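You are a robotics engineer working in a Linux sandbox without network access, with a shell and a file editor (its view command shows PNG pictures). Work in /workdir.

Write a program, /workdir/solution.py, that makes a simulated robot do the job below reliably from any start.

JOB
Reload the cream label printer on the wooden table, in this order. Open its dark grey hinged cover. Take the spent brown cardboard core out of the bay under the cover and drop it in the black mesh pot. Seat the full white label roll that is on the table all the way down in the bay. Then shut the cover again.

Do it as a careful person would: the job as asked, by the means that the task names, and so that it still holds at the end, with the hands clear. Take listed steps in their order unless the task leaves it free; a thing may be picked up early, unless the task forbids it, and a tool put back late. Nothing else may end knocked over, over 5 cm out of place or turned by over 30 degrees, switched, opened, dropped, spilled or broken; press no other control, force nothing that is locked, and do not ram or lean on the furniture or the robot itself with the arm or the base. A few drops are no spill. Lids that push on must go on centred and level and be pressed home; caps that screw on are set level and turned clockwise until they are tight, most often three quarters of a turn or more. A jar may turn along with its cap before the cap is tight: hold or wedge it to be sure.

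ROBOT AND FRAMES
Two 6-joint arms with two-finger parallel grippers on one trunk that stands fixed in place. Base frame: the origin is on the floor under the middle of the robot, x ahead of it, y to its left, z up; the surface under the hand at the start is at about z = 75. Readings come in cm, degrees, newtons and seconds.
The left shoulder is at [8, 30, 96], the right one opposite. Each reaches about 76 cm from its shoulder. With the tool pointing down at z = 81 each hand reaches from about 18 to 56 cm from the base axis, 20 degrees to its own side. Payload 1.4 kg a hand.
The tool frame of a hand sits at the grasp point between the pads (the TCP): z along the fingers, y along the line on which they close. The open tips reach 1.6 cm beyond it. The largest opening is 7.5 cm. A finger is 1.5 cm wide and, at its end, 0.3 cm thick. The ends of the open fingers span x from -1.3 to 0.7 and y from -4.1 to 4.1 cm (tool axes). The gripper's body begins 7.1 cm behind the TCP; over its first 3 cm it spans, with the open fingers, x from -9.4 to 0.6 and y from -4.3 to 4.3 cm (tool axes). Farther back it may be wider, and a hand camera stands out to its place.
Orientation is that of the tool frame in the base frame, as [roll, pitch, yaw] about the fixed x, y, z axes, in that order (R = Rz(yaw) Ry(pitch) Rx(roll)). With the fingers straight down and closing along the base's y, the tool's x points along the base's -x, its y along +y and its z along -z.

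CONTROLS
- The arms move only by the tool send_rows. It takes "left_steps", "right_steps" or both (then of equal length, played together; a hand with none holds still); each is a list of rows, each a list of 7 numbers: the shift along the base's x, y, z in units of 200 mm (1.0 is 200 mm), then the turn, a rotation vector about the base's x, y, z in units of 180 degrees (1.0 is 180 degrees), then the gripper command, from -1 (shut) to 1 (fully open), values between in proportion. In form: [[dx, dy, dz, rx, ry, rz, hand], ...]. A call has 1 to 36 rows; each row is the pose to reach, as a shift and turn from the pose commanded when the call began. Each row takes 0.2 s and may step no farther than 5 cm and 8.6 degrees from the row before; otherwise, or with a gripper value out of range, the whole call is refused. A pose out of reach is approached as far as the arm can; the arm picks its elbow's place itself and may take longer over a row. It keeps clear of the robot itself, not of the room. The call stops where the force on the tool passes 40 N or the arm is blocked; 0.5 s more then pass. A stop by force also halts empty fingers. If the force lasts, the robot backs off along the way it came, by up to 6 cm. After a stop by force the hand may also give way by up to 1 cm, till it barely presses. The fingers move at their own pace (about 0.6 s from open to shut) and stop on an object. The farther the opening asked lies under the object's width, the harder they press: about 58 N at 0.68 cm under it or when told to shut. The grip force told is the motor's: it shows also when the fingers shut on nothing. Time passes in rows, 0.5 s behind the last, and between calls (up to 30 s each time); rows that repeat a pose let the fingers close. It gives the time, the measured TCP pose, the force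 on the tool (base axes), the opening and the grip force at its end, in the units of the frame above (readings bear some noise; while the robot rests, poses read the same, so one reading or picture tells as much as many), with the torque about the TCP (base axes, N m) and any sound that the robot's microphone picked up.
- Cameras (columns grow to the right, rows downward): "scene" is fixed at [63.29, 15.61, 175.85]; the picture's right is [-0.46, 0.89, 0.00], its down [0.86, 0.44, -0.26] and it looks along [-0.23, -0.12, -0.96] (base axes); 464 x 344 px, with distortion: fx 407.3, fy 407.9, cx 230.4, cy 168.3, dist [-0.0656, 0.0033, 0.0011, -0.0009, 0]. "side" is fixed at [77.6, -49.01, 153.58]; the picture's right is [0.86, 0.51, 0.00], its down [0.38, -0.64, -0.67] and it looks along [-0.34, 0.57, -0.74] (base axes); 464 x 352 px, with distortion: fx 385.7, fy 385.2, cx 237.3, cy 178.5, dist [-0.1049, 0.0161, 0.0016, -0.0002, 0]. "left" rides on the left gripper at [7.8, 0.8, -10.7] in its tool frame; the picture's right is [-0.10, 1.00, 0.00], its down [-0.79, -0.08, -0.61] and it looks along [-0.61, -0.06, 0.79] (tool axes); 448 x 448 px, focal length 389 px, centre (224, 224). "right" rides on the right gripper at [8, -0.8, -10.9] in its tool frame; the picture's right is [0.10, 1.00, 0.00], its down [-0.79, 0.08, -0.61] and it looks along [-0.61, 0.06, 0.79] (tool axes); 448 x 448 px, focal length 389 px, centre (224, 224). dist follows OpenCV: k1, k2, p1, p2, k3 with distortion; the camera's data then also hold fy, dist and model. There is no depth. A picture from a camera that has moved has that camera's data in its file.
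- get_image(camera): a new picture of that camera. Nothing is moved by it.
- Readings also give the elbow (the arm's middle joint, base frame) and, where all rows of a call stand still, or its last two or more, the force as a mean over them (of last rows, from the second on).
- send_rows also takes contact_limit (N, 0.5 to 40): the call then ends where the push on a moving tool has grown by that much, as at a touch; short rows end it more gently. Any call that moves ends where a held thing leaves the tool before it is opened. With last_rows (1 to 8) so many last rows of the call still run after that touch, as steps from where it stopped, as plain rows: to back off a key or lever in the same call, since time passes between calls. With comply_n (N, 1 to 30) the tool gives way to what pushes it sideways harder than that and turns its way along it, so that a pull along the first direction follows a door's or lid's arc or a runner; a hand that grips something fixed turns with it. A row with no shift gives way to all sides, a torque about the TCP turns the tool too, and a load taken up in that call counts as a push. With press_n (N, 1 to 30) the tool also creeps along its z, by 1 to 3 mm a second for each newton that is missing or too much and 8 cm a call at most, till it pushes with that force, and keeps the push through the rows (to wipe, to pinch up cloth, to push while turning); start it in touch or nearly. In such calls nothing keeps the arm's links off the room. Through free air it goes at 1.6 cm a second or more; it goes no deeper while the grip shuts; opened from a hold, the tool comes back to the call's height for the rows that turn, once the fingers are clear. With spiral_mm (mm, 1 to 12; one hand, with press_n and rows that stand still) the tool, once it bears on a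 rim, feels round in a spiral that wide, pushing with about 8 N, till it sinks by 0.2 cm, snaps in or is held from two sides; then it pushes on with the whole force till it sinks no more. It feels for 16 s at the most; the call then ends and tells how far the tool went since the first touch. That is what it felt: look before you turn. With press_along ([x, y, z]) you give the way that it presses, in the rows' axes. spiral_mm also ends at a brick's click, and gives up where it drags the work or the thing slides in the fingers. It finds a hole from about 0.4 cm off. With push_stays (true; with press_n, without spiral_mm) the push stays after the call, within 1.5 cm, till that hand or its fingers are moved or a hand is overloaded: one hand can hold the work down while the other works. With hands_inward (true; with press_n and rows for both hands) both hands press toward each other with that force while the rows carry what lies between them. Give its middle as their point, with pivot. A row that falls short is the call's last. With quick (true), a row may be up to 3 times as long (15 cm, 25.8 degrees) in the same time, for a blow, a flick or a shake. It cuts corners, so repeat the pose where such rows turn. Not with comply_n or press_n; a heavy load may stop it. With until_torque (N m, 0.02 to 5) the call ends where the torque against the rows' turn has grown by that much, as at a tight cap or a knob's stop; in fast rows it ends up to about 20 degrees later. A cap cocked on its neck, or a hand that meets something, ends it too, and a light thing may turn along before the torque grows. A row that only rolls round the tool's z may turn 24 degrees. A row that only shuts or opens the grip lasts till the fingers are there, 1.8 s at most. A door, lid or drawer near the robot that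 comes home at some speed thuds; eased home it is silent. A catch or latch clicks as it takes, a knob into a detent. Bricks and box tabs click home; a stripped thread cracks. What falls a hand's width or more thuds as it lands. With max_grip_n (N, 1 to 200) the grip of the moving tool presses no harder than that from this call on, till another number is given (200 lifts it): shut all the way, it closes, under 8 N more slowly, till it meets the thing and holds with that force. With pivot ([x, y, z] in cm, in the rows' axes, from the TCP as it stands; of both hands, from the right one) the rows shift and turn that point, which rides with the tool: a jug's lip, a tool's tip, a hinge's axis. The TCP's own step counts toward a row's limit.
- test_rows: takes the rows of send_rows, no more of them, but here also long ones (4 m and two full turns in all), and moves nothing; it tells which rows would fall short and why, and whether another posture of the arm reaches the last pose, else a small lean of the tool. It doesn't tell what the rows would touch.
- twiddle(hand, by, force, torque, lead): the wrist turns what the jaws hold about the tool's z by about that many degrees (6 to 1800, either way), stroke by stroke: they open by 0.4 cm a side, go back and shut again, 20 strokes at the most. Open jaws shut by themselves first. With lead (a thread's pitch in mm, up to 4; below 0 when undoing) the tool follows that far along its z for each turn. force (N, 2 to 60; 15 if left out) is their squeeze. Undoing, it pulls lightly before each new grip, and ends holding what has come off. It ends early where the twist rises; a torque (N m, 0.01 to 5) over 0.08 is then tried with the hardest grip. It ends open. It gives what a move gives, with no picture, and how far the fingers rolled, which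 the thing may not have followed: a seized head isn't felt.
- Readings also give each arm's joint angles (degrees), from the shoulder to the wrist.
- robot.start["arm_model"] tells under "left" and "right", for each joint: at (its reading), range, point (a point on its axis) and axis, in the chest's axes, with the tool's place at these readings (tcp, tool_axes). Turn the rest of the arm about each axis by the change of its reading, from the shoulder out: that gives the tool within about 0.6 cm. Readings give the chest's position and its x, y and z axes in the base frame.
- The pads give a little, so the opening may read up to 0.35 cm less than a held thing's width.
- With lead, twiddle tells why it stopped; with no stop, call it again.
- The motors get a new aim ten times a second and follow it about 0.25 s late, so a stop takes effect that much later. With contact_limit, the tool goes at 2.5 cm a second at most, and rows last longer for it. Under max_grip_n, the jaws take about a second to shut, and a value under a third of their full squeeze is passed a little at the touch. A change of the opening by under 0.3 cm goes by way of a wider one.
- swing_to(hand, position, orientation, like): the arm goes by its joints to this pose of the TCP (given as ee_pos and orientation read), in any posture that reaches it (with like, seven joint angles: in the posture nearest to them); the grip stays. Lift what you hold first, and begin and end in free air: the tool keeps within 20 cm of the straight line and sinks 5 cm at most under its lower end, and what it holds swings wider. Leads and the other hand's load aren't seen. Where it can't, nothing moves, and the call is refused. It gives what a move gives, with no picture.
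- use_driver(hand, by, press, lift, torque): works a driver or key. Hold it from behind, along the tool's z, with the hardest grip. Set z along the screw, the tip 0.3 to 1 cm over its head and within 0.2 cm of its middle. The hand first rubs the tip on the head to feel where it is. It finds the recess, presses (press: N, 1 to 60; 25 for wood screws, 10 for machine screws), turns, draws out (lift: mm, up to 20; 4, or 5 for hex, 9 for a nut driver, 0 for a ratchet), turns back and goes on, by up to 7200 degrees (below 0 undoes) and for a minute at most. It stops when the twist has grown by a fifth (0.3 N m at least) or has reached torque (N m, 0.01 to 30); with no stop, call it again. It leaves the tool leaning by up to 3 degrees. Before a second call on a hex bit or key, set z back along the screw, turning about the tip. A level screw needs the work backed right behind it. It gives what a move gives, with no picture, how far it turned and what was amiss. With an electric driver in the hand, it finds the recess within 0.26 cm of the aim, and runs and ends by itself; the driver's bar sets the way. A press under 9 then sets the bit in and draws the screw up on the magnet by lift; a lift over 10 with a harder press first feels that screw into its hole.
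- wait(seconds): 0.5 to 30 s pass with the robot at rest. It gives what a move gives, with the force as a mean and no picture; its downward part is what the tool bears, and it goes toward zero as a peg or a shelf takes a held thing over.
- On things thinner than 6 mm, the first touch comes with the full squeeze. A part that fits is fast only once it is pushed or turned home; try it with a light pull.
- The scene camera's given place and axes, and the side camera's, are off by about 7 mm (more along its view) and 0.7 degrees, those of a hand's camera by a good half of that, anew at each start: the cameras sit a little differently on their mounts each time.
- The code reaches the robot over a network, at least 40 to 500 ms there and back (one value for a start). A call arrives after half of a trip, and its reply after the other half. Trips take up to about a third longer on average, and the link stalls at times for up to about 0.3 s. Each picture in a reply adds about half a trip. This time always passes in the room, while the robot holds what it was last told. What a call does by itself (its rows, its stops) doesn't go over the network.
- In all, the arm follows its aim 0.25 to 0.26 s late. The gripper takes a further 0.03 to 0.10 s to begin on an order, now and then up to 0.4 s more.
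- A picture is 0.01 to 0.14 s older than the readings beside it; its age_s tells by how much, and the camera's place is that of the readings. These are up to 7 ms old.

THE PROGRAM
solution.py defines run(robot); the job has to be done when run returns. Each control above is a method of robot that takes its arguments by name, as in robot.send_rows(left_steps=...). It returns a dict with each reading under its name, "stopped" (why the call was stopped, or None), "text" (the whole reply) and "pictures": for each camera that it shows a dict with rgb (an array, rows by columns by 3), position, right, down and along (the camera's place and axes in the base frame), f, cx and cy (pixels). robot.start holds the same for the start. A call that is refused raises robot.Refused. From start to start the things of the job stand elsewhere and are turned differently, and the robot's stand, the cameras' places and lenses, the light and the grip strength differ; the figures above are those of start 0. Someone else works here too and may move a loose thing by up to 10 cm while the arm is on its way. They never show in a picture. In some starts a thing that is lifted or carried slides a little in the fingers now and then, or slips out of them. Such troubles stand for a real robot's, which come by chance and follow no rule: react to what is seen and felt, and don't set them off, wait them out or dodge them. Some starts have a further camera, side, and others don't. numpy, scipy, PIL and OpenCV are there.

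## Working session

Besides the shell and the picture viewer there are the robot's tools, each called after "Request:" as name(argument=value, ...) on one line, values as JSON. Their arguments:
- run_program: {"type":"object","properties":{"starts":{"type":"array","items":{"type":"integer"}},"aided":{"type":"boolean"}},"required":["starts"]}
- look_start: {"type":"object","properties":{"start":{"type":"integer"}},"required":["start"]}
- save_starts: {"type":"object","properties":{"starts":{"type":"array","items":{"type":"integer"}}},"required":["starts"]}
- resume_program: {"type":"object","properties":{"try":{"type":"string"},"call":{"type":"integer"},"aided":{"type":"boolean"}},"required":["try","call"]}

Start 0 reads:
time: 0.0
left_ee_pos: [39.68, 30.25, 88.65]
left_orientation: [179.6, 0.0, -180.0]
left_ft_force: [0.2, -0.3, 0.0]
left_moment: [0.01, -0.02, 0.0]
left_opening: 7.5
left_grip_force: 0.1
left_joint angles: [-0.3, 26.6, 0.0, 93.1, 60.3, 90.4, -0.3]
left_elbow: [19.82, 30.1, 119.58]
right_ee_pos: [39.75, -30.03, 88.56]
right_orientation: [-179.7, 0.3, -179.6]
right_ft_force: [-0.1, -0.2, 0.1]
right_moment: [-0.03, -0.01, -0.01]
right_opening: 7.5
right_grip_force: 0.0
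right_joint angles: [0.2, 26.5, 0.0, 93.3, 59.8, 90.3, -0.3]
right_elbow: [19.79, -30.01, 119.59]
chest position: [-0.0, 0.0, 96.0]
chest axes: [[1.0, 0.0, 0.0], [0.0, 1.0, 0.0], [0.0, 0.0, 1.0]]
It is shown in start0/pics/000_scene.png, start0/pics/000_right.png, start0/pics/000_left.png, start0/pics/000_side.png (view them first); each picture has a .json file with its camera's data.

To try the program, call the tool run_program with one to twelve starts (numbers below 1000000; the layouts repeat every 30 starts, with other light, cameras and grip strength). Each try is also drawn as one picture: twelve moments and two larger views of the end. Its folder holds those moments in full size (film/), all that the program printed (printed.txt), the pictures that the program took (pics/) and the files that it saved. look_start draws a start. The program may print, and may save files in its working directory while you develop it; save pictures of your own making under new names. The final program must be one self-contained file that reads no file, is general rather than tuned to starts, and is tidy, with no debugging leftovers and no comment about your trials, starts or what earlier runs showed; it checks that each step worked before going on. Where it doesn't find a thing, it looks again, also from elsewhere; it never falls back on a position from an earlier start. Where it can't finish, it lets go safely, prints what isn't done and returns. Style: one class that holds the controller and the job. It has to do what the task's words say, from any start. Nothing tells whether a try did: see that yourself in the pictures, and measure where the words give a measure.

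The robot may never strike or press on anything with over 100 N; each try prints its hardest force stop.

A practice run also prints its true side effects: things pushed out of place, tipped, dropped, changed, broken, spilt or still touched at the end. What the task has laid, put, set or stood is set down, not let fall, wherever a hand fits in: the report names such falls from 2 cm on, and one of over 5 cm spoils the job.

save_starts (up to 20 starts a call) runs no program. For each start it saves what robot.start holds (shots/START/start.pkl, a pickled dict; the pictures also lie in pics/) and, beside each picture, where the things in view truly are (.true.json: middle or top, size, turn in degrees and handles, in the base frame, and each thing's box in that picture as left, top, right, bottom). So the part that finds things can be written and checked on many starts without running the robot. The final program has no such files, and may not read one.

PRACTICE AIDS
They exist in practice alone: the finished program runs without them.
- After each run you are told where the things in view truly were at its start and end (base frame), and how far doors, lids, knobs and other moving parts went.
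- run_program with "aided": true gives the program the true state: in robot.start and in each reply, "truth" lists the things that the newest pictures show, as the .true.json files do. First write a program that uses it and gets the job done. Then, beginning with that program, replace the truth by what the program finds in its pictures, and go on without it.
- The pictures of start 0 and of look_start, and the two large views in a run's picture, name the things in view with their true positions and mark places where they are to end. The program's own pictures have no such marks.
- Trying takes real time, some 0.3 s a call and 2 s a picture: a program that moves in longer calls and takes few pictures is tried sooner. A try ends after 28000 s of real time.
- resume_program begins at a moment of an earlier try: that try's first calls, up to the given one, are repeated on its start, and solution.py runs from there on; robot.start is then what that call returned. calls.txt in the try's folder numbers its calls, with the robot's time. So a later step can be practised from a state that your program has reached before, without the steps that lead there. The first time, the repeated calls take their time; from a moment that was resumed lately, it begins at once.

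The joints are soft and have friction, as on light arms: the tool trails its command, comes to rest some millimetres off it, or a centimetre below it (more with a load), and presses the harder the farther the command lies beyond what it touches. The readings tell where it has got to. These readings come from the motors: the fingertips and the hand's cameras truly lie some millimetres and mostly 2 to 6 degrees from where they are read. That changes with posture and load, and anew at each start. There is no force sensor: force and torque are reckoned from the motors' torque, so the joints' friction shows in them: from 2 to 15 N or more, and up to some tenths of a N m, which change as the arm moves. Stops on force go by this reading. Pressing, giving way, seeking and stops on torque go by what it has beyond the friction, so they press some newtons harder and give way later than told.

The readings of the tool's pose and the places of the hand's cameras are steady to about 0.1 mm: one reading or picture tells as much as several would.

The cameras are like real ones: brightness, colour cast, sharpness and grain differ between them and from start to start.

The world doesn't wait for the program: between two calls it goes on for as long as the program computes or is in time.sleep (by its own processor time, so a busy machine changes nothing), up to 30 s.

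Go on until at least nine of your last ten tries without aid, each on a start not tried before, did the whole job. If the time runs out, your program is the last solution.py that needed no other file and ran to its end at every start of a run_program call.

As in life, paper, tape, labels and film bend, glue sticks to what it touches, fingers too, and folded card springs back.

```bash
cd /workdir; ls -laR . | head -60; cat start0/pics/*.json; nproc; python3 -V; pip list 2>/dev/null
```

```text
.:
total 16
drwxr-xr-x  4 agent agent 4096 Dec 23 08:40 .
drwxr-xr-x 22 root  root  4096 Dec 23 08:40 ..
drwxr-xr-x  2 agent agent 4096 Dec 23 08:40 pics
drwxr-xr-x  3 agent agent 4096 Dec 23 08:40 start0

./pics:
total 8
drwxr-xr-x 2 agent agent 4096 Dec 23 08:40 .
drwxr-xr-x 4 agent agent 4096 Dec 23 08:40 ..

./start0:
total 12
drwxr-xr-x 3 agent agent 4096 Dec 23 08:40 .
drwxr-xr-x 4 agent agent 4096 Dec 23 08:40 ..
drwxr-xr-x 2 agent agent 4096 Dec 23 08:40 pics

./start0/pics:
total 1036
drwxr-xr-x 2 agent agent   4096 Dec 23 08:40 .
drwxr-xr-x 3 agent agent   4096 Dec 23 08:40 ..
-rw-r--r-- 1 agent agent    194 Jan  1  1970 000_left.json
-rw-r--r-- 1 agent agent 237379 Jan  1  1970 000_left.png
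-rw-r--r-- 1 agent agent    196 Jan  1  1970 000_right.json
-rw-r--r-- 1 agent agent 294285 Jan  1  1970 000_right.png
-rw-r--r-- 1 agent agent    275 Jan  1  1970 000_scene.json
-rw-r--r-- 1 agent agent 224639 Jan  1  1970 000_scene.png
-rw-r--r-- 1 agent agent    272 Jan  1  1970 000_side.json
-rw-r--r-- 1 agent agent 276114 Jan  1  1970 000_side.png
{"position": [31.81, 30.9, 99.39], "right": [0.0976, 0.9952, 0.0071], "down": [0.7871, -0.0816, 0.6114], "along": [0.6091, -0.054, -0.7912], "f": 389.1, "cx": 224.0, "cy": 224.0, "age_s": 0.103}{"position": [31.68, -30.84, 99.54], "right": [-0.1049, 0.9945, -0.005], "down": [0.7838, 0.0857, 0.6151], "along": [0.6121, 0.0606, -0.7884], "f": 389.1, "cx": 224.0, "cy": 224.0, "age_s": 0.084}{"position": [63.29, 15.61, 175.85], "right": [-0.4593, 0.8883, 0.0], "down": [0.8568, 0.4431, -0.2636], "along": [-0.2342, -0.1211, -0.9646], "f": 407.3, "cx": 230.4, "cy": 168.3, "fy": 407.9, "dist": [-0.0656, 0.0033, 0.0011, -0.0009, 0], "model": "radial", "age_s": 0.104}{"position": [77.6, -49.01, 153.58], "right": [0.86, 0.5104, 0.0], "down": [0.3796, -0.6395, -0.6685], "along": [-0.3412, 0.5749, -0.7437], "f": 385.7, "cx": 237.3, "cy": 178.5, "fy": 385.2, "dist": [-0.1049, 0.0161, 0.0016, -0.0002, 0], "model": "radial", "age_s": 0.093}2
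Python 3.13.15
```

View /workdir/start0/pics/000_scene.png

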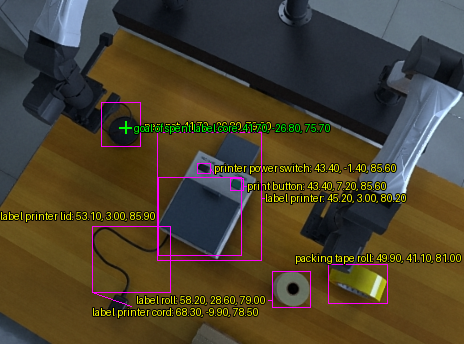

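View /workdir/start0/pics/000_side.png

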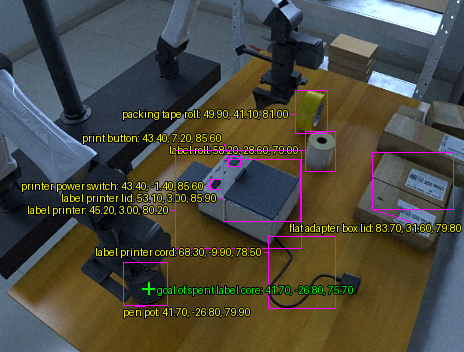

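View /workdir/start0/pics/000_left.png

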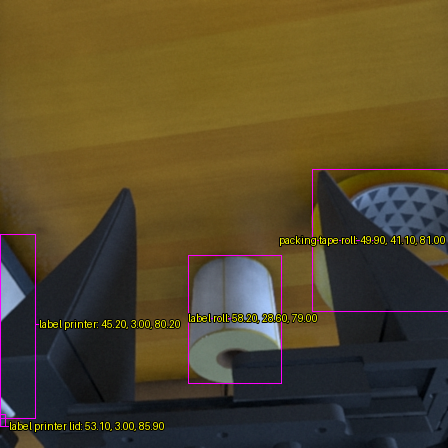

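View /workdir/start0/pics/000_right.png

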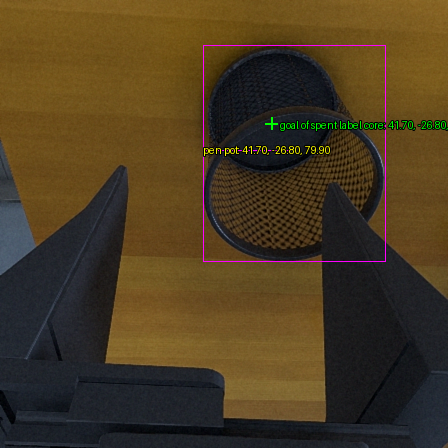

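Request:
save_starts(starts=[0,1,2,3,4,5,6,7,8,9,10,11,12,13,14,15,16,17,18,19])

```text
shots/0: start.pkl, pics/000_scene.true.json, pics/000_right.true.json, pics/000_left.true.json, pics/000_side.true.json
shots/1: start.pkl, pics/000_scene.true.json, pics/000_right.true.json, pics/000_left.true.json, pics/000_side.true.json
shots/2: start.pkl, pics/000_scene.true.json, pics/000_right.true.json, pics/000_left.true.json, pics/000_side.true.json
shots/3: start.pkl, pics/000_scene.true.json, pics/000_right.true.json, pics/000_left.true.json, pics/000_side.true.json
shots/4: start.pkl, pics/000_scene.true.json, pics/000_right.true.json, pics/000_left.true.json, pics/000_side.true.json
shots/5: start.pkl, pics/000_scene.true.json, pics/000_right.true.json, pics/000_left.true.json, pics/000_side.true.json
shots/6: start.pkl, pics/000_scene.true.json, pics/000_right.true.json, pics/000_left.true.json, pics/000_side.true.json
shots/7: start.pkl, pics/000_scene.true.json, pics/000_right.true.json, pics/000_left.true.json, pics/000_side.true.json
shots/8: start.pkl, pics/000_scene.true.json, pics/000_right.true.json, pics/000_left.true.json, pics/000_side.true.json
shots/9: start.pkl, pics/000_scene.true.json, pics/000_right.true.json, pics/000_left.true.json, pics/000_side.true.json
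shots/10: start.pkl, pics/000_scene.true.json, pics/000_right.true.json, pics/000_left.true.json, pics/000_side.true.json
shots/11: start.pkl, pics/000_scene.true.json, pics/000_right.true.json, pics/000_left.true.json, pics/000_side.true.json
shots/12: start.pkl, pics/000_scene.true.json, pics/000_right.true.json, pics/000_left.true.json, pics/000_side.true.json
shots/13: start.pkl, pics/000_scene.true.json, pics/000_right.true.json, pics/000_left.true.json, pics/000_side.true.json
shots/14: start.pkl, pics/000_scene.true.json, pics/000_right.true.json, pics/000_left.true.json, pics/000_side.true.json
shots/15: start.pkl, pics/000_scene.true.json, pics/000_right.true.json, pics/000_left.true.json, pics/000_side.true.json
shots/16: start.pkl, pics/000_scene.true.json, pics/000_right.true.json, pics/000_left.true.json, pics/000_side.true.json
shots/17: start.pkl, pics/000_scene.true.json, pics/000_right.true.json, pics/000_left.true.json, pics/000_side.true.json
shots/18: start.pkl, pics/000_scene.true.json, pics/000_right.true.json, pics/000_left.true.json, pics/000_side.true.json
shots/19: start.pkl, pics/000_scene.true.json, pics/000_right.true.json, pics/000_left.true.json, pics/000_side.true.json
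```

```bash
cd /workdir; ls -R shots | head -40; python3 -c "
import numpy, scipy, cv2, PIL; print(numpy.__version__, scipy.__version__, cv2.__version__, PIL.__version__)"; python3 -c "import matplotlib; print(matplotlib.__version__)"; free -g
```

```text
shots:
0
1
10
11
12
13
14
15
16
17
18
19
2
3
4
5
6
7
8
9

shots/0:
pics
start.pkl

shots/0/pics:
000_left.json
000_left.png
000_left.true.json
000_right.json
000_right.png
000_right.true.json
000_scene.json
000_scene.png
000_scene.true.json
000_side.json
000_side.png
000_side.true.json

2.3.5 1.16.1 4.12.0 12.3.0
               total        used        free      shared  buff/cache   available
Mem:               3           0           3           0           0           3
Swap:              0           0           0Traceback (most recent call last):
  File "<string>", line 1, in <module>
    import matplotlib; print(matplotlib.__version__)
    ^^^^^^^^^^^^^^^^^
ModuleNotFoundError: No module named 'matplotlib'
```

```bash
cd /workdir; cat shots/0/pics/000_scene.true.json; echo; cat shots/0/pics/000_side.true.json; echo; python3 -c "
import pickle,pprint
d=pickle.load(open('shots/0/start.pkl','rb'))
for k,v in d.items():
    if k=='pictures':
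        for c,p in v.items(): print(c,{a:(b.shape if a=='rgb' else b) for a,b in p.items()})
    else: print(k,':',v)
"
```

```text
{"time_s": 0.0, "things": [{"name": "label printer lid", "centre": [53.1, 3.0, 85.9], "handles": [[47.6, 3.0, 87.2]], "moves": "turns", "axis": [0.0, 1.0, 0.0], "pivot": [59.7, 3.0, 85.9], "now": -0.0, "shut_open": [0.0, 105.0], "box": [158, 177, 241, 255]}, {"name": "pen pot", "centre": [41.7, -26.8, 79.9], "size": [8.0, 8.0, 9.8], "yaw": 41.0, "tilt": 0, "foot_top_z": [75.0, 84.8], "box": [101, 102, 140, 146]}, {"name": "label roll", "centre": [58.2, 28.6, 79.0], "size": [7.3, 7.1, 8.0], "yaw": -86.0, "tilt": 0, "foot_top_z": [75.0, 83.0], "box": [272, 271, 310, 307]}, {"name": "packing tape roll", "centre": [49.9, 41.1, 81.0], "size": [12.0, 12.0, 4.8], "yaw": -89.0, "tilt": 90, "foot_top_z": [75.0, 87.0], "box": [328, 264, 387, 303]}, {"name": "print button", "centre": [43.4, 7.2, 85.6], "moves": "slides", "axis": [0.0, 0.0, -1.0], "now": -0.0, "shut_open": [0.0, 0.3], "box": [230, 178, 243, 190]}, {"name": "printer power switch", "centre": [43.4, -1.4, 85.6], "moves": "turns", "axis": [1.0, 0.0, 0.0], "pivot": [43.4, -1.3, 85.4], "now": 12.0, "shut_open": [-12.0, 12.0], "box": [197, 163, 210, 173]}, {"name": "label printer", "centre": [45.2, 3.0, 80.2], "size": [15.0, 29.5, 10.5], "yaw": -90.0, "tilt": 0, "foot_top_z": [75.0, 85.5], "box": [157, 132, 261, 260]}, {"name": "label printer cord", "centre": [68.3, -9.9, 78.5], "corners": [[76.5, -5.1, 77.7], [60.0, -2.5, 78.0], [66.1, -16.7, 80.3], [70.0, -17.2, 79.5]], "top_z": 80.3, "box": [92, 226, 170, 292]}, {"name": "flat adapter box lid", "centre": [83.7, 31.6, 79.8], "handles": [[83.9, 36.7, 79.8]], "moves": "turns", "axis": [1.0, -0.04, 0.0], "pivot": [83.5, 25.7, 79.8], "now": -0.0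, "shut_open": [0.0, 170.0]}]}
{"time_s": 0.0, "things": [{"name": "label printer lid", "centre": [53.1, 3.0, 85.9], "handles": [[47.6, 3.0, 87.2]], "moves": "turns", "axis": [0.0, 1.0, 0.0], "pivot": [59.7, 3.0, 85.9], "now": -0.0, "shut_open": [0.0, 105.0], "box": [223, 159, 300, 221]}, {"name": "pen pot", "centre": [41.7, -26.8, 79.9], "size": [8.0, 8.0, 9.8], "yaw": 41.0, "tilt": 0, "foot_top_z": [75.0, 84.8], "box": [123, 262, 167, 305]}, {"name": "label roll", "centre": [58.2, 28.6, 79.0], "size": [7.3, 7.1, 8.0], "yaw": -86.0, "tilt": 0, "foot_top_z": [75.0, 83.0], "box": [305, 131, 335, 171]}, {"name": "packing tape roll", "centre": [49.9, 41.1, 81.0], "size": [12.0, 12.0, 4.8], "yaw": -89.0, "tilt": 90, "foot_top_z": [75.0, 87.0], "box": [295, 90, 327, 133]}, {"name": "print button", "centre": [43.4, 7.2, 85.6], "moves": "slides", "axis": [0.0, 0.0, -1.0], "now": -0.0, "shut_open": [0.0, 0.3], "box": [228, 156, 240, 166]}, {"name": "printer power switch", "centre": [43.4, -1.4, 85.6], "moves": "turns", "axis": [1.0, 0.0, 0.0], "pivot": [43.4, -1.3, 85.4], "now": 12.0, "shut_open": [-12.0, 12.0], "box": [210, 179, 221, 189]}, {"name": "label printer", "centre": [45.2, 3.0, 80.2], "size": [15.0, 29.5, 10.5], "yaw": -90.0, "tilt": 0, "foot_top_z": [75.0, 85.5], "box": [175, 150, 301, 248]}, {"name": "label printer cord", "centre": [68.3, -9.9, 78.5], "corners": [[76.5, -5.1, 77.7], [60.0, -2.5, 78.0], [66.1, -16.7, 80.3], [70.0, -17.2, 79.5]], "top_z": 80.3, "box": [268, 236, 335, 308]}, {"name": "flat adapter box lid", "centre": [83.7, 31.6, 79.8], "handles": [[83.9, 36.7, 79.8]], "moves": "turns", "axis": [1.0, -0.04, 0.0], "pivot": [83.5, 25.7, 79.8], "now": -0.0, "shut_open": [0.0, 170.0], "box": [372, 152, 453, 209]}]}
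stopped : None
text : time: 0.0
left_ee_pos: [39.68, 30.25, 88.65]
left_orientation: [179.6, 0.0, -180.0]
left_ft_force: [0.2, -0.3, 0.0]
left_moment: [0.01, -0.02, 0.0]
left_opening: 7.5
left_grip_force: 0.1
left_joint angles: [-0.3, 26.6, 0.0, 93.1, 60.3, 90.4, -0.3]
left_elbow: [19.82, 30.1, 119.58]
right_ee_pos: [39.75, -30.03, 88.56]
right_orientation: [-179.7, 0.3, -179.6]
right_ft_force: [-0.1, -0.2, 0.1]
right_moment: [-0.03, -0.01, -0.01]
right_opening: 7.5
right_grip_force: 0.0
right_joint angles: [0.2, 26.5, 0.0, 93.3, 59.8, 90.3, -0.3]
right_elbow: [19.79, -30.01, 119.59]
chest position: [-0.0, 0.0, 96.0]
chest axes: [[1.0, 0.0, 0.0], [0.0, 1.0, 0.0], [0.0, 0.0, 1.0]]
time : 0.0
left_ee_pos : [39.68, 30.25, 88.65]
left_orientation : [179.6, 0.0, -180.0]
left_ft_force : [0.2, -0.3, 0.0]
left_moment : [0.01, -0.02, 0.0]
left_opening : 7.5
left_grip_force : 0.1
left_joint angles : [-0.3, 26.6, 0.0, 93.1, 60.3, 90.4, -0.3]
left_elbow : [19.82, 30.1, 119.58]
right_ee_pos : [39.75, -30.03, 88.56]
right_orientation : [-179.7, 0.3, -179.6]
right_ft_force : [-0.1, -0.2, 0.1]
right_moment : [-0.03, -0.01, -0.01]
right_opening : 7.5
right_grip_force : 0.0
right_joint angles : [0.2, 26.5, 0.0, 93.3, 59.8, 90.3, -0.3]
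right_elbow : [19.79, -30.01, 119.59]
chest position : [-0.0, 0.0, 96.0]
chest axes : [[1.0, 0.0, 0.0], [0.0, 1.0, 0.0], [0.0, 0.0, 1.0]]
scene {'position': array([ 63.29,  15.61, 175.85]), 'right': array([-0.4593,  0.8883,  0.    ]), 'down': array([ 0.8568,  0.4431, -0.2636]), 'along': array([-0.2342, -0.1211, -0.9646]), 'f': 407.3, 'cx': 230.4, 'cy': 168.3, 'fy': 407.9, 'dist': array([-0.0656,  0.0033,  0.0011, -0.0009,  0.    ]), 'model': 'radial', 'age_s': 0.104, 'rgb': (344, 464, 3)}
right {'position': array([ 31.68, -30.84,  99.54]), 'right': array([-0.1049,  0.9945, -0.005 ]), 'down': array([0.7838, 0.0857, 0.6151]), 'along': array([ 0.6121,  0.0606, -0.7884]), 'f': 389.1, 'cx': 224.0, 'cy': 224.0, 'age_s': 0.084, 'rgb': (448, 448, 3)}
left {'position': array([31.81, 30.9 , 99.39]), 'right': array([0.0976, 0.9952, 0.0071]), 'down': array([ 0.7871, -0.0816,  0.6114]), 'along': array([ 0.6091, -0.054 , -0.7912]), 'f': 389.1, 'cx': 224.0, 'cy': 224.0, 'age_s': 0.103, 'rgb': (448, 448, 3)}
side {'position': array([ 77.6 , -49.01, 153.58]), 'right': array([0.86  , 0.5104, 0.    ]), 'down': array([ 0.3796, -0.6395, -0.6685]), 'along': array([-0.3412,  0.5749, -0.7437]), 'f': 385.7, 'cx': 237.3, 'cy': 178.5, 'fy': 385.2, 'dist': array([-0.1049,  0.0161,  0.0016, -0.0002,  0.    ]), 'model': 'radial', 'age_s': 0.093, 'rgb': (352, 464, 3)}
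arm_model : {'left': {'at': [-0.25, 26.58, 0.0, 93.1, 60.28, 90.37, -0.26], 'range': [[-148.0, 173.0], [-88.0, 118.0], [0.0, 0.0], [2.0, 175.0], [-88.0, 88.0], [2.0, 178.0], [-118.0, 118.0]], 'point': [[6.0, 30.0, -4.09], [8.0, 30.01, 0.0], [8.0, 30.01, 0.0], [19.81, 30.06, 23.61], [44.07, 30.16, 16.69], [48.02, 30.18, 9.29], [44.08, 30.19, 5.76]], 'axis': [[0.0, 0.0, -1.0], [-0.0044, 1.0, 0.0], [0.0, 0.0, 0.0], [-0.0044, 1.0, 0.0], [-0.0044, 1.0, 0.0], [1.0, 0.0044, 0.0007], [-0.0007, -0.0064, 1.0]], 'slides': [False, False, False, False, False, False, False], 'tcp': [39.68, 30.27, -7.34], 'tool_axes': [[-1.0, 0.0001, -0.0007], [0.0001, 1.0, 0.0064], [0.0007, 0.0064, -1.0]]}, 'right': {'at': [0.16, 26.54, 0.0, 93.32, 59.84, 90.33, -0.28], 'range': [[-148.0, 173.0], [-88.0, 118.0], [0.0, 0.0], [2.0, 175.0], [-88.0, 88.0], [2.0, 178.0], [-118.0, 118.0]], 'point': [[6.0, -30.0, -4.09], [8.0, -29.99, 0.0], [8.0, -29.99, 0.0], [19.8, -29.96, 23.62], [44.03, -29.89, 16.62], [48.02, -29.88, 9.24], [44.09, -29.92, 5.69]], 'axis': [[0.0, 0.0, 1.0], [-0.0027, 1.0, 0.0], [0.0, 0.0, 0.0], [-0.0027, 1.0, 0.0], [-0.0027, 1.0, 0.0], [-1.0, -0.0027, -0.0053], [0.0053, -0.0058, -1.0]], 'slides': [False, False, False, False, False, False, False], 'tcp': [39.76, -30.03, -7.43], 'tool_axes': [[-1.0, -0.0076, -0.0052], [-0.0075, 1.0, -0.0059], [0.0053, -0.0058, -1.0]]}}
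```

Request:
save_starts(starts=[20,21,22,23,24,25,26,27,28,29])

```text
shots/20: start.pkl, pics/000_scene.true.json, pics/000_right.true.json, pics/000_left.true.json, pics/000_side.true.json
shots/21: start.pkl, pics/000_scene.true.json, pics/000_right.true.json, pics/000_left.true.json, pics/000_side.true.json
shots/22: start.pkl, pics/000_scene.true.json, pics/000_right.true.json, pics/000_left.true.json, pics/000_side.true.json
shots/23: start.pkl, pics/000_scene.true.json, pics/000_right.true.json, pics/000_left.true.json, pics/000_side.true.json
shots/24: start.pkl, pics/000_scene.true.json, pics/000_right.true.json, pics/000_left.true.json, pics/000_side.true.json
shots/25: start.pkl, pics/000_scene.true.json, pics/000_right.true.json, pics/000_left.true.json, pics/000_side.true.json
shots/26: start.pkl, pics/000_scene.true.json, pics/000_right.true.json, pics/000_left.true.json, pics/000_side.true.json
shots/27: start.pkl, pics/000_scene.true.json, pics/000_right.true.json, pics/000_left.true.json, pics/000_side.true.json
shots/28: start.pkl, pics/000_scene.true.json, pics/000_right.true.json, pics/000_left.true.json, pics/000_side.true.json
shots/29: start.pkl, pics/000_scene.true.json, pics/000_right.true.json, pics/000_left.true.json, pics/000_side.true.json
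```

```bash
cd /workdir; mkdir -p dev; cat > dev/summ.py <<'E'
import json,pickle,glob,numpy as np,cv2
names={}
for s in range(30):
    T={}
    for f in glob.glob(f'shots/{s}/pics/*.true.json'):
        for t in json.load(open(f))['things']: T[t['name']]=t
    d=pickle.load(open(f'shots/{s}/start.pkl','rb'))
    p=T['label printer'];l=T['label printer lid'];r=T.get('label roll');o=T.get('pen pot')
    print(s,'P',p['centre'],p['size'],p['yaw'],'piv',l['pivot'],l['handles'],'R',r['centre'],r['size'],r['tilt'],'pot',o['centre'],o['size'],list(d['pictures']))
    print('      ',[(n,t['centre']) for n,t in T.items() if n not in('label printer','label printer lid','label roll','pen pot','print button','printer power switch')], d['left_ee_pos'],d['right_ee_pos'])
ims=[]
for s in range(30):
    d=pickle.load(open(f'shots/{s}/start.pkl','rb'))
    im=d['pictures']['scene']['rgb'][...,::-1].copy()
    print(s,im.shape,d['pictures']['scene']['position'],d['pictures']['scene']['f'], d['pictures']['left']['f'],d['pictures']['left']['rgb'].shape,d['pictures'].get('side',{}).get('position'))
    im=cv2.resize(im,(464,344))
    cv2.putText(im,str(s),(5,25),0,0.9,(0,255,255),2)
    ims.append(im)
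for k in range(3):
    sub=ims[k*12:(k+1)*12]
    while len(sub)<12: sub.append(np.zeros_like(ims[0]))
    cv2.imwrite(f'dev/scenes{k}.png',np.vstack([np.hstack(sub[i*4:i*4+4]) for i in range(3)]))
E
python3 dev/summ.py
```

```text
0 P [45.2, 3.0, 80.2] [15.0, 29.5, 10.5] -90.0 piv [59.7, 3.0, 85.9] [[47.6, 3.0, 87.2]] R [58.2, 28.6, 79.0] [7.3, 7.1, 8.0] 0 pot [41.7, -26.8, 79.9] [8.0, 8.0, 9.8] ['scene', 'right', 'left', 'side']
       [('packing tape roll', [49.9, 41.1, 81.0]), ('label printer cord', [68.3, -9.9, 78.5]), ('flat adapter box lid', [83.7, 31.6, 79.8])] [39.68, 30.25, 88.65] [39.75, -30.03, 88.56]
1 P [45.2, 8.0, 80.2] [15.0, 29.5, 10.5] -90.0 piv [59.7, 8.0, 85.9] [[47.6, 8.0, 87.2]] R [41.2, 36.8, 79.0] [7.3, 7.1, 8.0] 0 pot [58.0, -11.6, 79.9] [8.0, 8.0, 9.8] ['scene', 'right', 'left', 'side']
       [('packing tape roll', [49.9, 46.1, 81.0]), ('label printer cord', [68.3, -4.9, 78.5]), ('gashed adapter box lid', [83.6, 24.9, 79.8])] [39.89, 29.73, 88.5] [39.77, -29.89, 88.43]
2 P [45.2, 3.0, 80.2] [15.0, 29.5, 10.5] -90.0 piv [59.7, 3.0, 85.9] [[47.6, 3.0, 87.2]] R [57.4, 24.1, 79.0] [7.3, 7.1, 8.0] 0 pot [44.3, -11.7, 79.9] [8.0, 8.0, 9.8] ['scene', 'right', 'left', 'side']
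       [('packing tape roll', [49.9, 41.1, 81.0]), ('label printer cord', [68.3, -9.9, 78.5]), ('flat adapter box lid', [83.7, 31.6, 79.8])] [39.69, 29.78, 88.54] [39.7, -30.09, 88.44]
3 P [45.2, 3.0, 80.2] [15.0, 29.5, 10.5] -90.0 piv [59.7, 3.0, 85.9] [[47.6, 3.0, 87.2]] R [40.5, 23.1, 79.0] [7.3, 7.1, 8.0] 0 pot [53.3, -22.6, 79.9] [8.0, 8.0, 9.8] ['scene', 'right', 'left', 'side']
       [('packing tape roll', [49.9, 41.1, 81.0]), ('label printer cord', [68.3, -9.9, 78.5]), ('flat adapter box lid', [83.7, 31.6, 79.8])] [39.79, 29.98, 88.56] [39.8, -29.76, 88.45]
4 P [40.2, 3.0, 80.2] [15.0, 29.5, 10.5] -90.0 piv [54.7, 3.0, 85.9] [[42.6, 3.0, 87.2]] R [38.8, 28.8, 79.0] [7.3, 7.1, 8.0] 0 pot [45.0, -15.5, 79.9] [8.0, 8.0, 9.8] ['scene', 'right', 'left', 'side']
       [('packing tape roll', [44.9, 41.1, 81.0]), ('label printer cord', [63.3, -9.9, 78.5]), ('flat adapter box lid', [78.7, 31.6, 79.8]), ('flat adapter box', [78.7, 31.2, 77.4]), ('gashed adapter box lid', [78.6, 19.9, 79.8]), ('gashed adapter box', [78.6, 19.5, 77.4]), ('long box lid', [79.6, 45.4, 82.9]), ('small flat box lid', [71.3, 58.1, 78.4]), ('label printer plug', [74.7, -4.9, 77.1]), ('small flat box', [71.7, 58.1, 76.7])] [39.33, 30.09, 89.12] [39.77, -30.11, 88.45]
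5 P [50.2, 3.0, 80.2] [15.0, 29.5, 10.5] -90.0 piv [64.7, 3.0, 85.9] [[52.6, 3.0, 87.2]] R [45.6, 17.6, 79.0] [7.3, 7.1, 8.0] 0 pot [49.7, -28.8, 79.9] [8.0, 8.0, 9.8] ['scene', 'right', 'left', 'side']
       [('packing tape roll', [54.9, 41.1, 81.0]), ('label printer cord', [73.3, -9.9, 78.5])] [39.76, 30.07, 88.55] [39.74, -30.1, 88.5]
6 P [45.2, 3.0, 80.2] [15.0, 29.5, 10.5] -90.0 piv [59.7, 3.0, 85.9] [[47.6, 3.0, 87.2]] R [41.2, 25.5, 79.0] [7.3, 7.1, 8.0] 0 pot [43.4, -16.8, 79.9] [8.0, 8.0, 9.8] ['scene', 'right', 'left', 'side']
       [('packing tape roll', [49.9, 41.1, 81.0]), ('label printer cord', [68.3, -9.9, 78.5]), ('flat adapter box lid', [83.7, 31.6, 79.8])] [39.87, 29.95, 88.64] [39.78, -30.04, 88.57]
7 P [50.2, 3.0, 80.2] [15.0, 29.5, 10.5] -90.0 piv [64.7, 3.0, 85.9] [[52.6, 3.0, 87.2]] R [59.7, 19.6, 79.0] [7.3, 7.1, 8.0] 0 pot [54.9, -16.9, 79.9] [8.0, 8.0, 9.8] ['scene', 'right', 'left', 'side']
       [('packing tape roll', [54.9, 41.1, 81.0]), ('label printer cord', [73.3, -9.9, 78.5])] [39.65, 30.12, 88.46] [39.77, -29.8, 88.44]
8 P [45.2, -2.0, 80.2] [15.0, 29.5, 10.5] -90.0 piv [59.7, -2.0, 85.9] [[47.6, -2.0, 87.2]] R [47.2, 14.5, 79.0] [7.3, 7.1, 8.0] 0 pot [51.1, -20.9, 79.9] [8.0, 8.0, 9.8] ['scene', 'right', 'left', 'side']
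       [('packing tape roll', [49.9, 36.1, 81.0]), ('free end of the packing tape roll', [49.8, 42.0, 79.1]), ('label printer cord', [68.3, -14.9, 78.5]), ('small flat box lid', [76.3, 53.1, 78.4])] [39.73, 30.3, 88.5] [39.7, -30.28, 88.4]
9 P [40.2, 3.0, 80.2] [15.0, 29.5, 10.5] -90.0 piv [54.7, 3.0, 85.9] [[42.6, 3.0, 87.2]] R [46.9, 17.5, 79.0] [7.3, 7.1, 8.0] 0 pot [45.2, -31.3, 79.9] [8.0, 8.0, 9.8] ['scene', 'right', 'left', 'side']
       [('packing tape roll', [44.9, 41.1, 81.0]), ('label printer cord', [63.3, -9.9, 78.5]), ('flat adapter box lid', [78.7, 31.6, 79.8]), ('flat adapter box', [78.7, 31.2, 77.4]), ('gashed adapter box lid', [78.6, 19.9, 79.8]), ('gashed adapter box', [78.6, 19.5, 77.4]), ('long box', [79.6, 45.7, 78.9]), ('label printer plug', [74.7, -4.9, 77.1])] [39.69, 30.24, 88.55] [39.87, -30.18, 88.45]
10 P [50.2, -2.0, 80.2] [15.0, 29.5, 10.5] -90.0 piv [64.7, -2.0, 85.9] [[52.6, -2.0, 87.2]] R [62.8, 18.3, 79.0] [7.3, 7.1, 8.0] 0 pot [53.3, -17.4, 79.9] [8.0, 8.0, 9.8] ['scene', 'right', 'left', 'side']
       [('packing tape roll', [54.9, 36.1, 81.0]), ('label printer cord', [73.3, -14.9, 78.5])] [39.86, 29.95, 88.57] [39.73, -30.26, 88.45]
11 P [45.2, -2.0, 80.2] [15.0, 29.5, 10.5] -90.0 piv [59.7, -2.0, 85.9] [[47.6, -2.0, 87.2]] R [45.9, 13.1, 79.0] [7.3, 7.1, 8.0] 0 pot [43.4, -35.2, 79.9] [8.0, 8.0, 9.8] ['scene', 'right', 'left', 'side']
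       [('packing tape roll', [49.9, 36.1, 81.0]), ('free end of the packing tape roll', [49.8, 42.0, 79.1]), ('label printer cord', [68.3, -14.9, 78.5]), ('small flat box lid', [76.3, 53.1, 78.4])] [39.68, 29.99, 88.55] [39.68, -30.27, 88.46]
12 P [45.2, -2.0, 80.2] [15.0, 29.5, 10.5] -90.0 piv [59.7, -2.0, 85.9] [[47.6, -2.0, 87.2]] R [53.1, 14.5, 79.0] [7.3, 7.1, 8.0] 0 pot [51.5, -26.1, 79.9] [8.0, 8.0, 9.8] ['scene', 'right', 'left', 'side']
       [('packing tape roll', [49.9, 36.1, 81.0]), ('free end of the packing tape roll', [49.8, 42.0, 79.1]), ('label printer cord', [68.3, -14.9, 78.5]), ('flat adapter box lid', [83.7, 26.6, 79.8])] [39.94, 29.94, 88.51] [39.91, -29.96, 88.43]
13 P [40.2, 8.0, 80.2] [15.0, 29.5, 10.5] -90.0 piv [54.7, 8.0, 85.9] [[42.6, 8.0, 87.2]] R [39.6, 29.3, 79.0] [7.3, 7.1, 8.0] 0 pot [36.5, -15.1, 79.9] [8.0, 8.0, 9.8] ['scene', 'right', 'left', 'side']
       [('packing tape roll', [44.9, 46.1, 81.0]), ('label printer cord', [63.3, -4.9, 78.5]), ('gashed adapter box lid', [78.6, 24.9, 79.8]), ('flat adapter box lid', [78.7, 36.6, 79.8]), ('gashed adapter box', [78.6, 24.5, 77.4]), ('flat adapter box', [78.7, 36.2, 77.4]), ('long box lid', [79.6, 50.4, 82.9])] [39.75, 30.1, 88.46] [39.59, -30.24, 88.44]
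14 P [40.2, -2.0, 80.2] [15.0, 29.5, 10.5] -90.0 piv [54.7, -2.0, 85.9] [[42.6, -2.0, 87.2]] R [48.8, 18.2, 79.0] [7.3, 7.1, 8.0] 0 pot [47.7, -24.0, 79.9] [8.0, 8.0, 9.8] ['scene', 'right', 'left', 'side']
       [('packing tape roll', [44.9, 36.1, 81.0]), ('label printer cord', [63.3, -14.9, 78.5]), ('flat adapter box lid', [78.7, 26.6, 79.8]), ('small flat box lid', [71.3, 53.1, 78.4]), ('flat adapter box', [78.7, 26.2, 77.4]), ('small flat box', [71.7, 53.1, 76.7]), ('long box lid', [79.6, 40.4, 82.9]), ('label printer plug', [74.7, -9.9, 77.1]), ('gashed adapter box lid', [78.6, 14.9, 79.8]), ('long box', [79.6, 40.7, 78.9])] [39.78, 29.94, 88.46] [39.67, -30.12, 88.43]
15 P [40.2, 8.0, 80.2] [15.0, 29.5, 10.5] -90.0 piv [54.7, 8.0, 85.9] [[42.6, 8.0, 87.2]] R [49.9, 27.1, 79.0] [7.3, 7.1, 8.0] 0 pot [44.4, -11.9, 79.9] [8.0, 8.0, 9.8] ['scene', 'right', 'left', 'side']
       [('packing tape roll', [44.9, 46.1, 81.0]), ('label printer cord', [63.3, -4.9, 78.5]), ('gashed adapter box lid', [78.6, 24.9, 79.8]), ('flat adapter box lid', [78.7, 36.6, 79.8]), ('gashed adapter box', [78.6, 24.5, 77.4]), ('flat adapter box', [78.7, 36.2, 77.4])] [39.66, 30.26, 88.63] [39.77, -29.98, 88.53]
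16 P [40.2, 3.0, 80.2] [15.0, 29.5, 10.5] -90.0 piv [54.7, 3.0, 85.9] [[42.6, 3.0, 87.2]] R [51.3, 25.5, 79.0] [7.3, 7.1, 8.0] 0 pot [43.6, -31.5, 79.9] [8.0, 8.0, 9.8] ['scene', 'right', 'left', 'side']
       [('packing tape roll', [44.9, 41.1, 81.0]), ('label printer cord', [63.3, -9.9, 78.5]), ('flat adapter box lid', [78.7, 31.6, 79.8]), ('flat adapter box', [78.7, 31.2, 77.4]), ('gashed adapter box lid', [78.6, 19.9, 79.8]), ('gashed adapter box', [78.6, 19.5, 77.4]), ('long box lid', [79.6, 45.4, 82.9]), ('small flat box lid', [71.3, 58.1, 78.4]), ('label printer plug', [74.7, -4.9, 77.1]), ('long box', [79.6, 45.7, 78.9])] [39.7, 30.08, 88.56] [39.83, -29.95, 88.44]
17 P [45.2, 8.0, 80.2] [15.0, 29.5, 10.5] -90.0 piv [59.7, 8.0, 85.9] [[47.6, 8.0, 87.2]] R [42.0, 27.2, 79.0] [7.3, 7.1, 8.0] 0 pot [49.1, -22.7, 79.9] [8.0, 8.0, 9.8] ['scene', 'right', 'left', 'side']
       [('packing tape roll', [49.9, 46.1, 81.0]), ('label printer cord', [68.3, -4.9, 78.5])] [39.49, 29.97, 88.91] [39.9, -29.73, 88.43]
18 P [50.2, 3.0, 80.2] [15.0, 29.5, 10.5] -90.0 piv [64.7, 3.0, 85.9] [[52.6, 3.0, 87.2]] R [62.1, 24.7, 79.0] [7.3, 7.1, 8.0] 0 pot [47.4, -14.0, 79.9] [8.0, 8.0, 9.8] ['scene', 'right', 'left', 'side']
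       [('packing tape roll', [54.9, 41.1, 81.0]), ('label printer cord', [73.3, -9.9, 78.5])] [39.71, 29.73, 88.53] [39.76, -30.03, 88.44]
19 P [45.2, -2.0, 80.2] [15.0, 29.5, 10.5] -90.0 piv [59.7, -2.0, 85.9] [[47.6, -2.0, 87.2]] R [49.2, 19.1, 79.0] [7.3, 7.1, 8.0] 0 pot [51.7, -23.8, 79.9] [8.0, 8.0, 9.8] ['scene', 'right', 'left', 'side']
       [('packing tape roll', [49.9, 36.1, 81.0]), ('free end of the packing tape roll', [49.8, 42.0, 79.1]), ('label printer cord', [68.3, -14.9, 78.5]), ('small flat box lid', [76.3, 53.1, 78.4]), ('flat adapter box lid', [83.7, 26.6, 79.8])] [39.79, 29.95, 88.55] [39.86, -29.94, 88.48]
20 P [45.2, 3.0, 80.2] [15.0, 29.5, 10.5] -90.0 piv [59.7, 3.0, 85.9] [[47.6, 3.0, 87.2]] R [50.7, 18.8, 79.0] [7.3, 7.1, 8.0] 0 pot [49.7, -30.0, 79.9] [8.0, 8.0, 9.8] ['scene', 'right', 'left', 'side']
       [('packing tape roll', [49.9, 41.1, 81.0]), ('label printer cord', [68.3, -9.9, 78.5]), ('flat adapter box lid', [83.7, 31.6, 79.8])] [39.77, 29.95, 88.49] [39.4, -30.22, 88.45]
21 P [40.2, -2.0, 80.2] [15.0, 29.5, 10.5] -90.0 piv [54.7, -2.0, 85.9] [[42.6, -2.0, 87.2]] R [50.0, 12.7, 79.0] [7.3, 7.1, 8.0] 0 pot [51.3, -20.1, 79.9] [8.0, 8.0, 9.8] ['scene', 'right', 'left', 'side']
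       [('packing tape roll', [44.9, 36.1, 81.0]), ('free end of the packing tape roll', [44.8, 42.0, 79.1]), ('label printer cord', [63.3, -14.9, 78.5]), ('flat adapter box lid', [78.7, 26.6, 79.8]), ('label printer plug', [74.7, -9.9, 77.1]), ('flat adapter box', [78.7, 26.2, 77.4]), ('long box lid', [79.6, 40.4, 82.9]), ('long box', [79.6, 40.7, 78.9]), ('gashed adapter box lid', [78.6, 14.9, 79.8]), ('gashed adapter box', [78.6, 14.5, 77.4])] [39.38, 30.28, 89.43] [39.8, -30.01, 88.42]
22 P [50.2, -2.0, 80.2] [15.0, 29.5, 10.5] -90.0 piv [64.7, -2.0, 85.9] [[52.6, -2.0, 87.2]] R [53.8, 21.6, 79.0] [7.3, 7.1, 8.0] 0 pot [55.0, -18.8, 79.9] [8.0, 8.0, 9.8] ['scene', 'right', 'left', 'side']
       [('packing tape roll', [54.9, 36.1, 81.0]), ('label printer cord', [73.3, -14.9, 78.5])] [39.8, 30.04, 88.58] [39.74, -30.09, 88.45]
23 P [50.2, 3.0, 80.2] [15.0, 29.5, 10.5] -90.0 piv [64.7, 3.0, 85.9] [[52.6, 3.0, 87.2]] R [46.9, 18.9, 79.0] [7.3, 7.1, 8.0] 0 pot [57.9, -17.9, 79.9] [8.0, 8.0, 9.8] ['scene', 'right', 'left', 'side']
       [('packing tape roll', [54.9, 41.1, 81.0]), ('label printer cord', [73.3, -9.9, 78.5])] [39.58, 29.98, 88.82] [39.68, -30.18, 88.4]
24 P [40.2, 8.0, 80.2] [15.0, 29.5, 10.5] -90.0 piv [54.7, 8.0, 85.9] [[42.6, 8.0, 87.2]] R [38.9, 30.0, 79.0] [7.3, 7.1, 8.0] 0 pot [46.7, -23.7, 79.9] [8.0, 8.0, 9.8] ['scene', 'right', 'left', 'side']
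       [('packing tape roll', [44.9, 46.1, 81.0]), ('label printer cord', [63.3, -4.9, 78.5]), ('gashed adapter box lid', [78.6, 24.9, 79.8]), ('flat adapter box lid', [78.7, 36.6, 79.8]), ('gashed adapter box', [78.6, 24.5, 77.4]), ('flat adapter box', [78.7, 36.2, 77.4]), ('long box lid', [79.6, 50.4, 82.9])] [39.89, 30.11, 88.66] [39.73, -30.29, 88.42]
25 P [45.2, 3.0, 80.2] [15.0, 29.5, 10.5] -90.0 piv [59.7, 3.0, 85.9] [[47.6, 3.0, 87.2]] R [43.1, 17.7, 79.0] [7.3, 7.1, 8.0] 0 pot [45.3, -11.0, 79.9] [8.0, 8.0, 9.8] ['scene', 'right', 'left', 'side']
       [('packing tape roll', [49.9, 41.1, 81.0]), ('label printer cord', [68.3, -9.9, 78.5])] [39.34, 29.71, 88.9] [39.64, -30.07, 88.44]
26 P [45.2, 8.0, 80.2] [15.0, 29.5, 10.5] -90.0 piv [59.7, 8.0, 85.9] [[47.6, 8.0, 87.2]] R [54.8, 29.0, 79.0] [7.3, 7.1, 8.0] 0 pot [43.3, -12.3, 79.9] [8.0, 8.0, 9.8] ['scene', 'right', 'left', 'side']
       [('packing tape roll', [49.9, 46.1, 81.0]), ('label printer cord', [68.3, -4.9, 78.5])] [39.67, 30.04, 88.56] [39.8, -30.09, 88.44]
27 P [45.2, 8.0, 80.2] [15.0, 29.5, 10.5] -90.0 piv [59.7, 8.0, 85.9] [[47.6, 8.0, 87.2]] R [46.7, 29.7, 79.0] [7.3, 7.1, 8.0] 0 pot [56.2, -17.7, 79.9] [8.0, 8.0, 9.8] ['scene', 'right', 'left', 'side']
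       [('packing tape roll', [49.9, 46.1, 81.0]), ('label printer cord', [68.3, -4.9, 78.5])] [39.66, 30.32, 88.66] [39.72, -30.04, 88.56]
28 P [45.2, -2.0, 80.2] [15.0, 29.5, 10.5] -90.0 piv [59.7, -2.0, 85.9] [[47.6, -2.0, 87.2]] R [43.1, 13.9, 79.0] [7.3, 7.1, 8.0] 0 pot [53.6, -28.3, 79.9] [8.0, 8.0, 9.8] ['scene', 'right', 'left', 'side']
       [('packing tape roll', [49.9, 36.1, 81.0]), ('free end of the packing tape roll', [49.8, 42.0, 79.1]), ('label printer cord', [68.3, -14.9, 78.5]), ('small flat box lid', [76.3, 53.1, 78.4]), ('flat adapter box lid', [83.7, 26.6, 79.8])] [39.73, 30.13, 88.5] [39.67, -30.0, 88.46]
29 P [50.2, -2.0, 80.2] [15.0, 29.5, 10.5] -90.0 piv [64.7, -2.0, 85.9] [[52.6, -2.0, 87.2]] R [45.2, 15.5, 79.0] [7.3, 7.1, 8.0] 0 pot [47.8, -29.4, 79.9] [8.0, 8.0, 9.8] ['scene', 'right', 'left', 'side']
       [('packing tape roll', [54.9, 36.1, 81.0]), ('free end of the packing tape roll', [54.8, 42.0, 79.1]), ('label printer cord', [73.3, -14.9, 78.5])] [39.81, 29.7, 88.48] [39.7, -30.08, 88.42]
0 (344, 464, 3) [ 63.29  15.61 175.85] 407.3 389.1 (448, 448, 3) [ 77.6  -49.01 153.58]
1 (344, 464, 3) [ 33.22  -4.36 180.05] 441.4 389.1 (448, 448, 3) [ 75.98  46.48 160.42]
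2 (344, 464, 3) [ 14.11  -7.16 170.8 ] 441.4 389.1 (448, 448, 3) [ 85.52  30.9  155.27]
3 (344, 464, 3) [ 33.83  18.42 177.81] 411.8 389.1 (448, 448, 3) [ 75.67 -29.68 163.77]
4 (344, 464, 3) [ 30.62   8.62 177.25] 352.8 389.1 (448, 448, 3) [  6.35  68.6  186.91]
5 (344, 464, 3) [ 26.67   3.27 178.03] 441.4 389.1 (448, 448, 3) [ 42.66 -95.07 168.47]
6 (344, 464, 3) [ 29.   -15.24 174.02] 351.0 389.1 (448, 448, 3) [ 77.11 -51.93 190.03]
7 (344, 464, 3) [ 52.5   21.5  171.06] 414.5 389.1 (448, 448, 3) [ 51.06 -63.99 139.07]
8 (344, 464, 3) [ 29.96   9.4  208.44] 441.4 389.1 (448, 448, 3) [ 80.3  -35.26 152.48]
9 (344, 464, 3) [ 20.15 -17.48 179.  ] 441.4 389.1 (448, 448, 3) [ 79.38  53.64 140.56]
10 (344, 464, 3) [ 65.18   3.36 172.47] 436.6 389.1 (448, 448, 3) [ 74.13 -59.6  188.64]
11 (344, 464, 3) [ 29.44   1.4  179.64] 441.4 389.1 (448, 448, 3) [  70.77 -101.41  157.95]
12 (344, 464, 3) [ 35.53   5.81 178.57] 441.4 389.1 (448, 448, 3) [ 75.65  61.09 136.97]
13 (344, 464, 3) [ 24.62   4.78 177.  ] 421.8 389.1 (448, 448, 3) [ 21.14  68.23 190.36]
14 (344, 464, 3) [ 38.36 -13.74 178.02] 351.1 389.1 (448, 448, 3) [-24.54 -58.45 178.47]
15 (344, 464, 3) [ 28.74 -20.56 174.46] 441.4 389.1 (448, 448, 3) [ 68.45  61.79 189.77]
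16 (344, 464, 3) [ 19.6   -1.64 178.73] 441.4 389.1 (448, 448, 3) [ 80.78  13.6  165.32]
17 (344, 464, 3) [  9.61  16.39 171.57] 412.8 389.1 (448, 448, 3) [ 80.43 -25.57 160.58]
18 (344, 464, 3) [ 34.56  -6.94 175.87] 441.4 389.1 (448, 448, 3) [ 85.36 -52.57 143.64]
19 (344, 464, 3) [ 16.53   6.67 173.39] 441.4 389.1 (448, 448, 3) [ 70.   -58.7  142.42]
20 (344, 464, 3) [ 32.13   0.51 179.64] 441.4 389.1 (448, 448, 3) [ 79.22 -36.75 162.03]
21 (344, 464, 3) [ 30.55   4.06 176.19] 441.4 389.1 (448, 448, 3) [ 76.75  47.54 146.17]
22 (344, 464, 3) [ 54.9    3.55 173.75] 441.4 389.1 (448, 448, 3) [ 88.1  -47.83 139.51]
23 (344, 464, 3) [ 24.9    2.18 172.89] 431.9 389.1 (448, 448, 3) [ 83.28 -18.82 160.63]
24 (344, 464, 3) [ 29.45  -9.5  180.08] 369.9 389.1 (448, 448, 3) [-33.86  51.78 180.95]
25 (344, 464, 3) [  9.96  -5.64 168.11] 441.4 389.1 (448, 448, 3) [ 85.92  21.3  152.79]
26 (344, 464, 3) [ 17.13  -9.94 174.03] 441.4 389.1 (448, 448, 3) [ 84.3  -19.38 162.84]
27 (344, 464, 3) [ 15.37 -15.16 171.38] 441.4 389.1 (448, 448, 3) [ 77.91  38.61 158.65]
28 (344, 464, 3) [ 32.57  18.67 179.87] 387.9 389.1 (448, 448, 3) [ 77.43 -51.25 154.74]
29 (344, 464, 3) [ 23.09   8.44 176.26] 407.2 389.1 (448, 448, 3) [ 86.38  36.04 153.64]
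```

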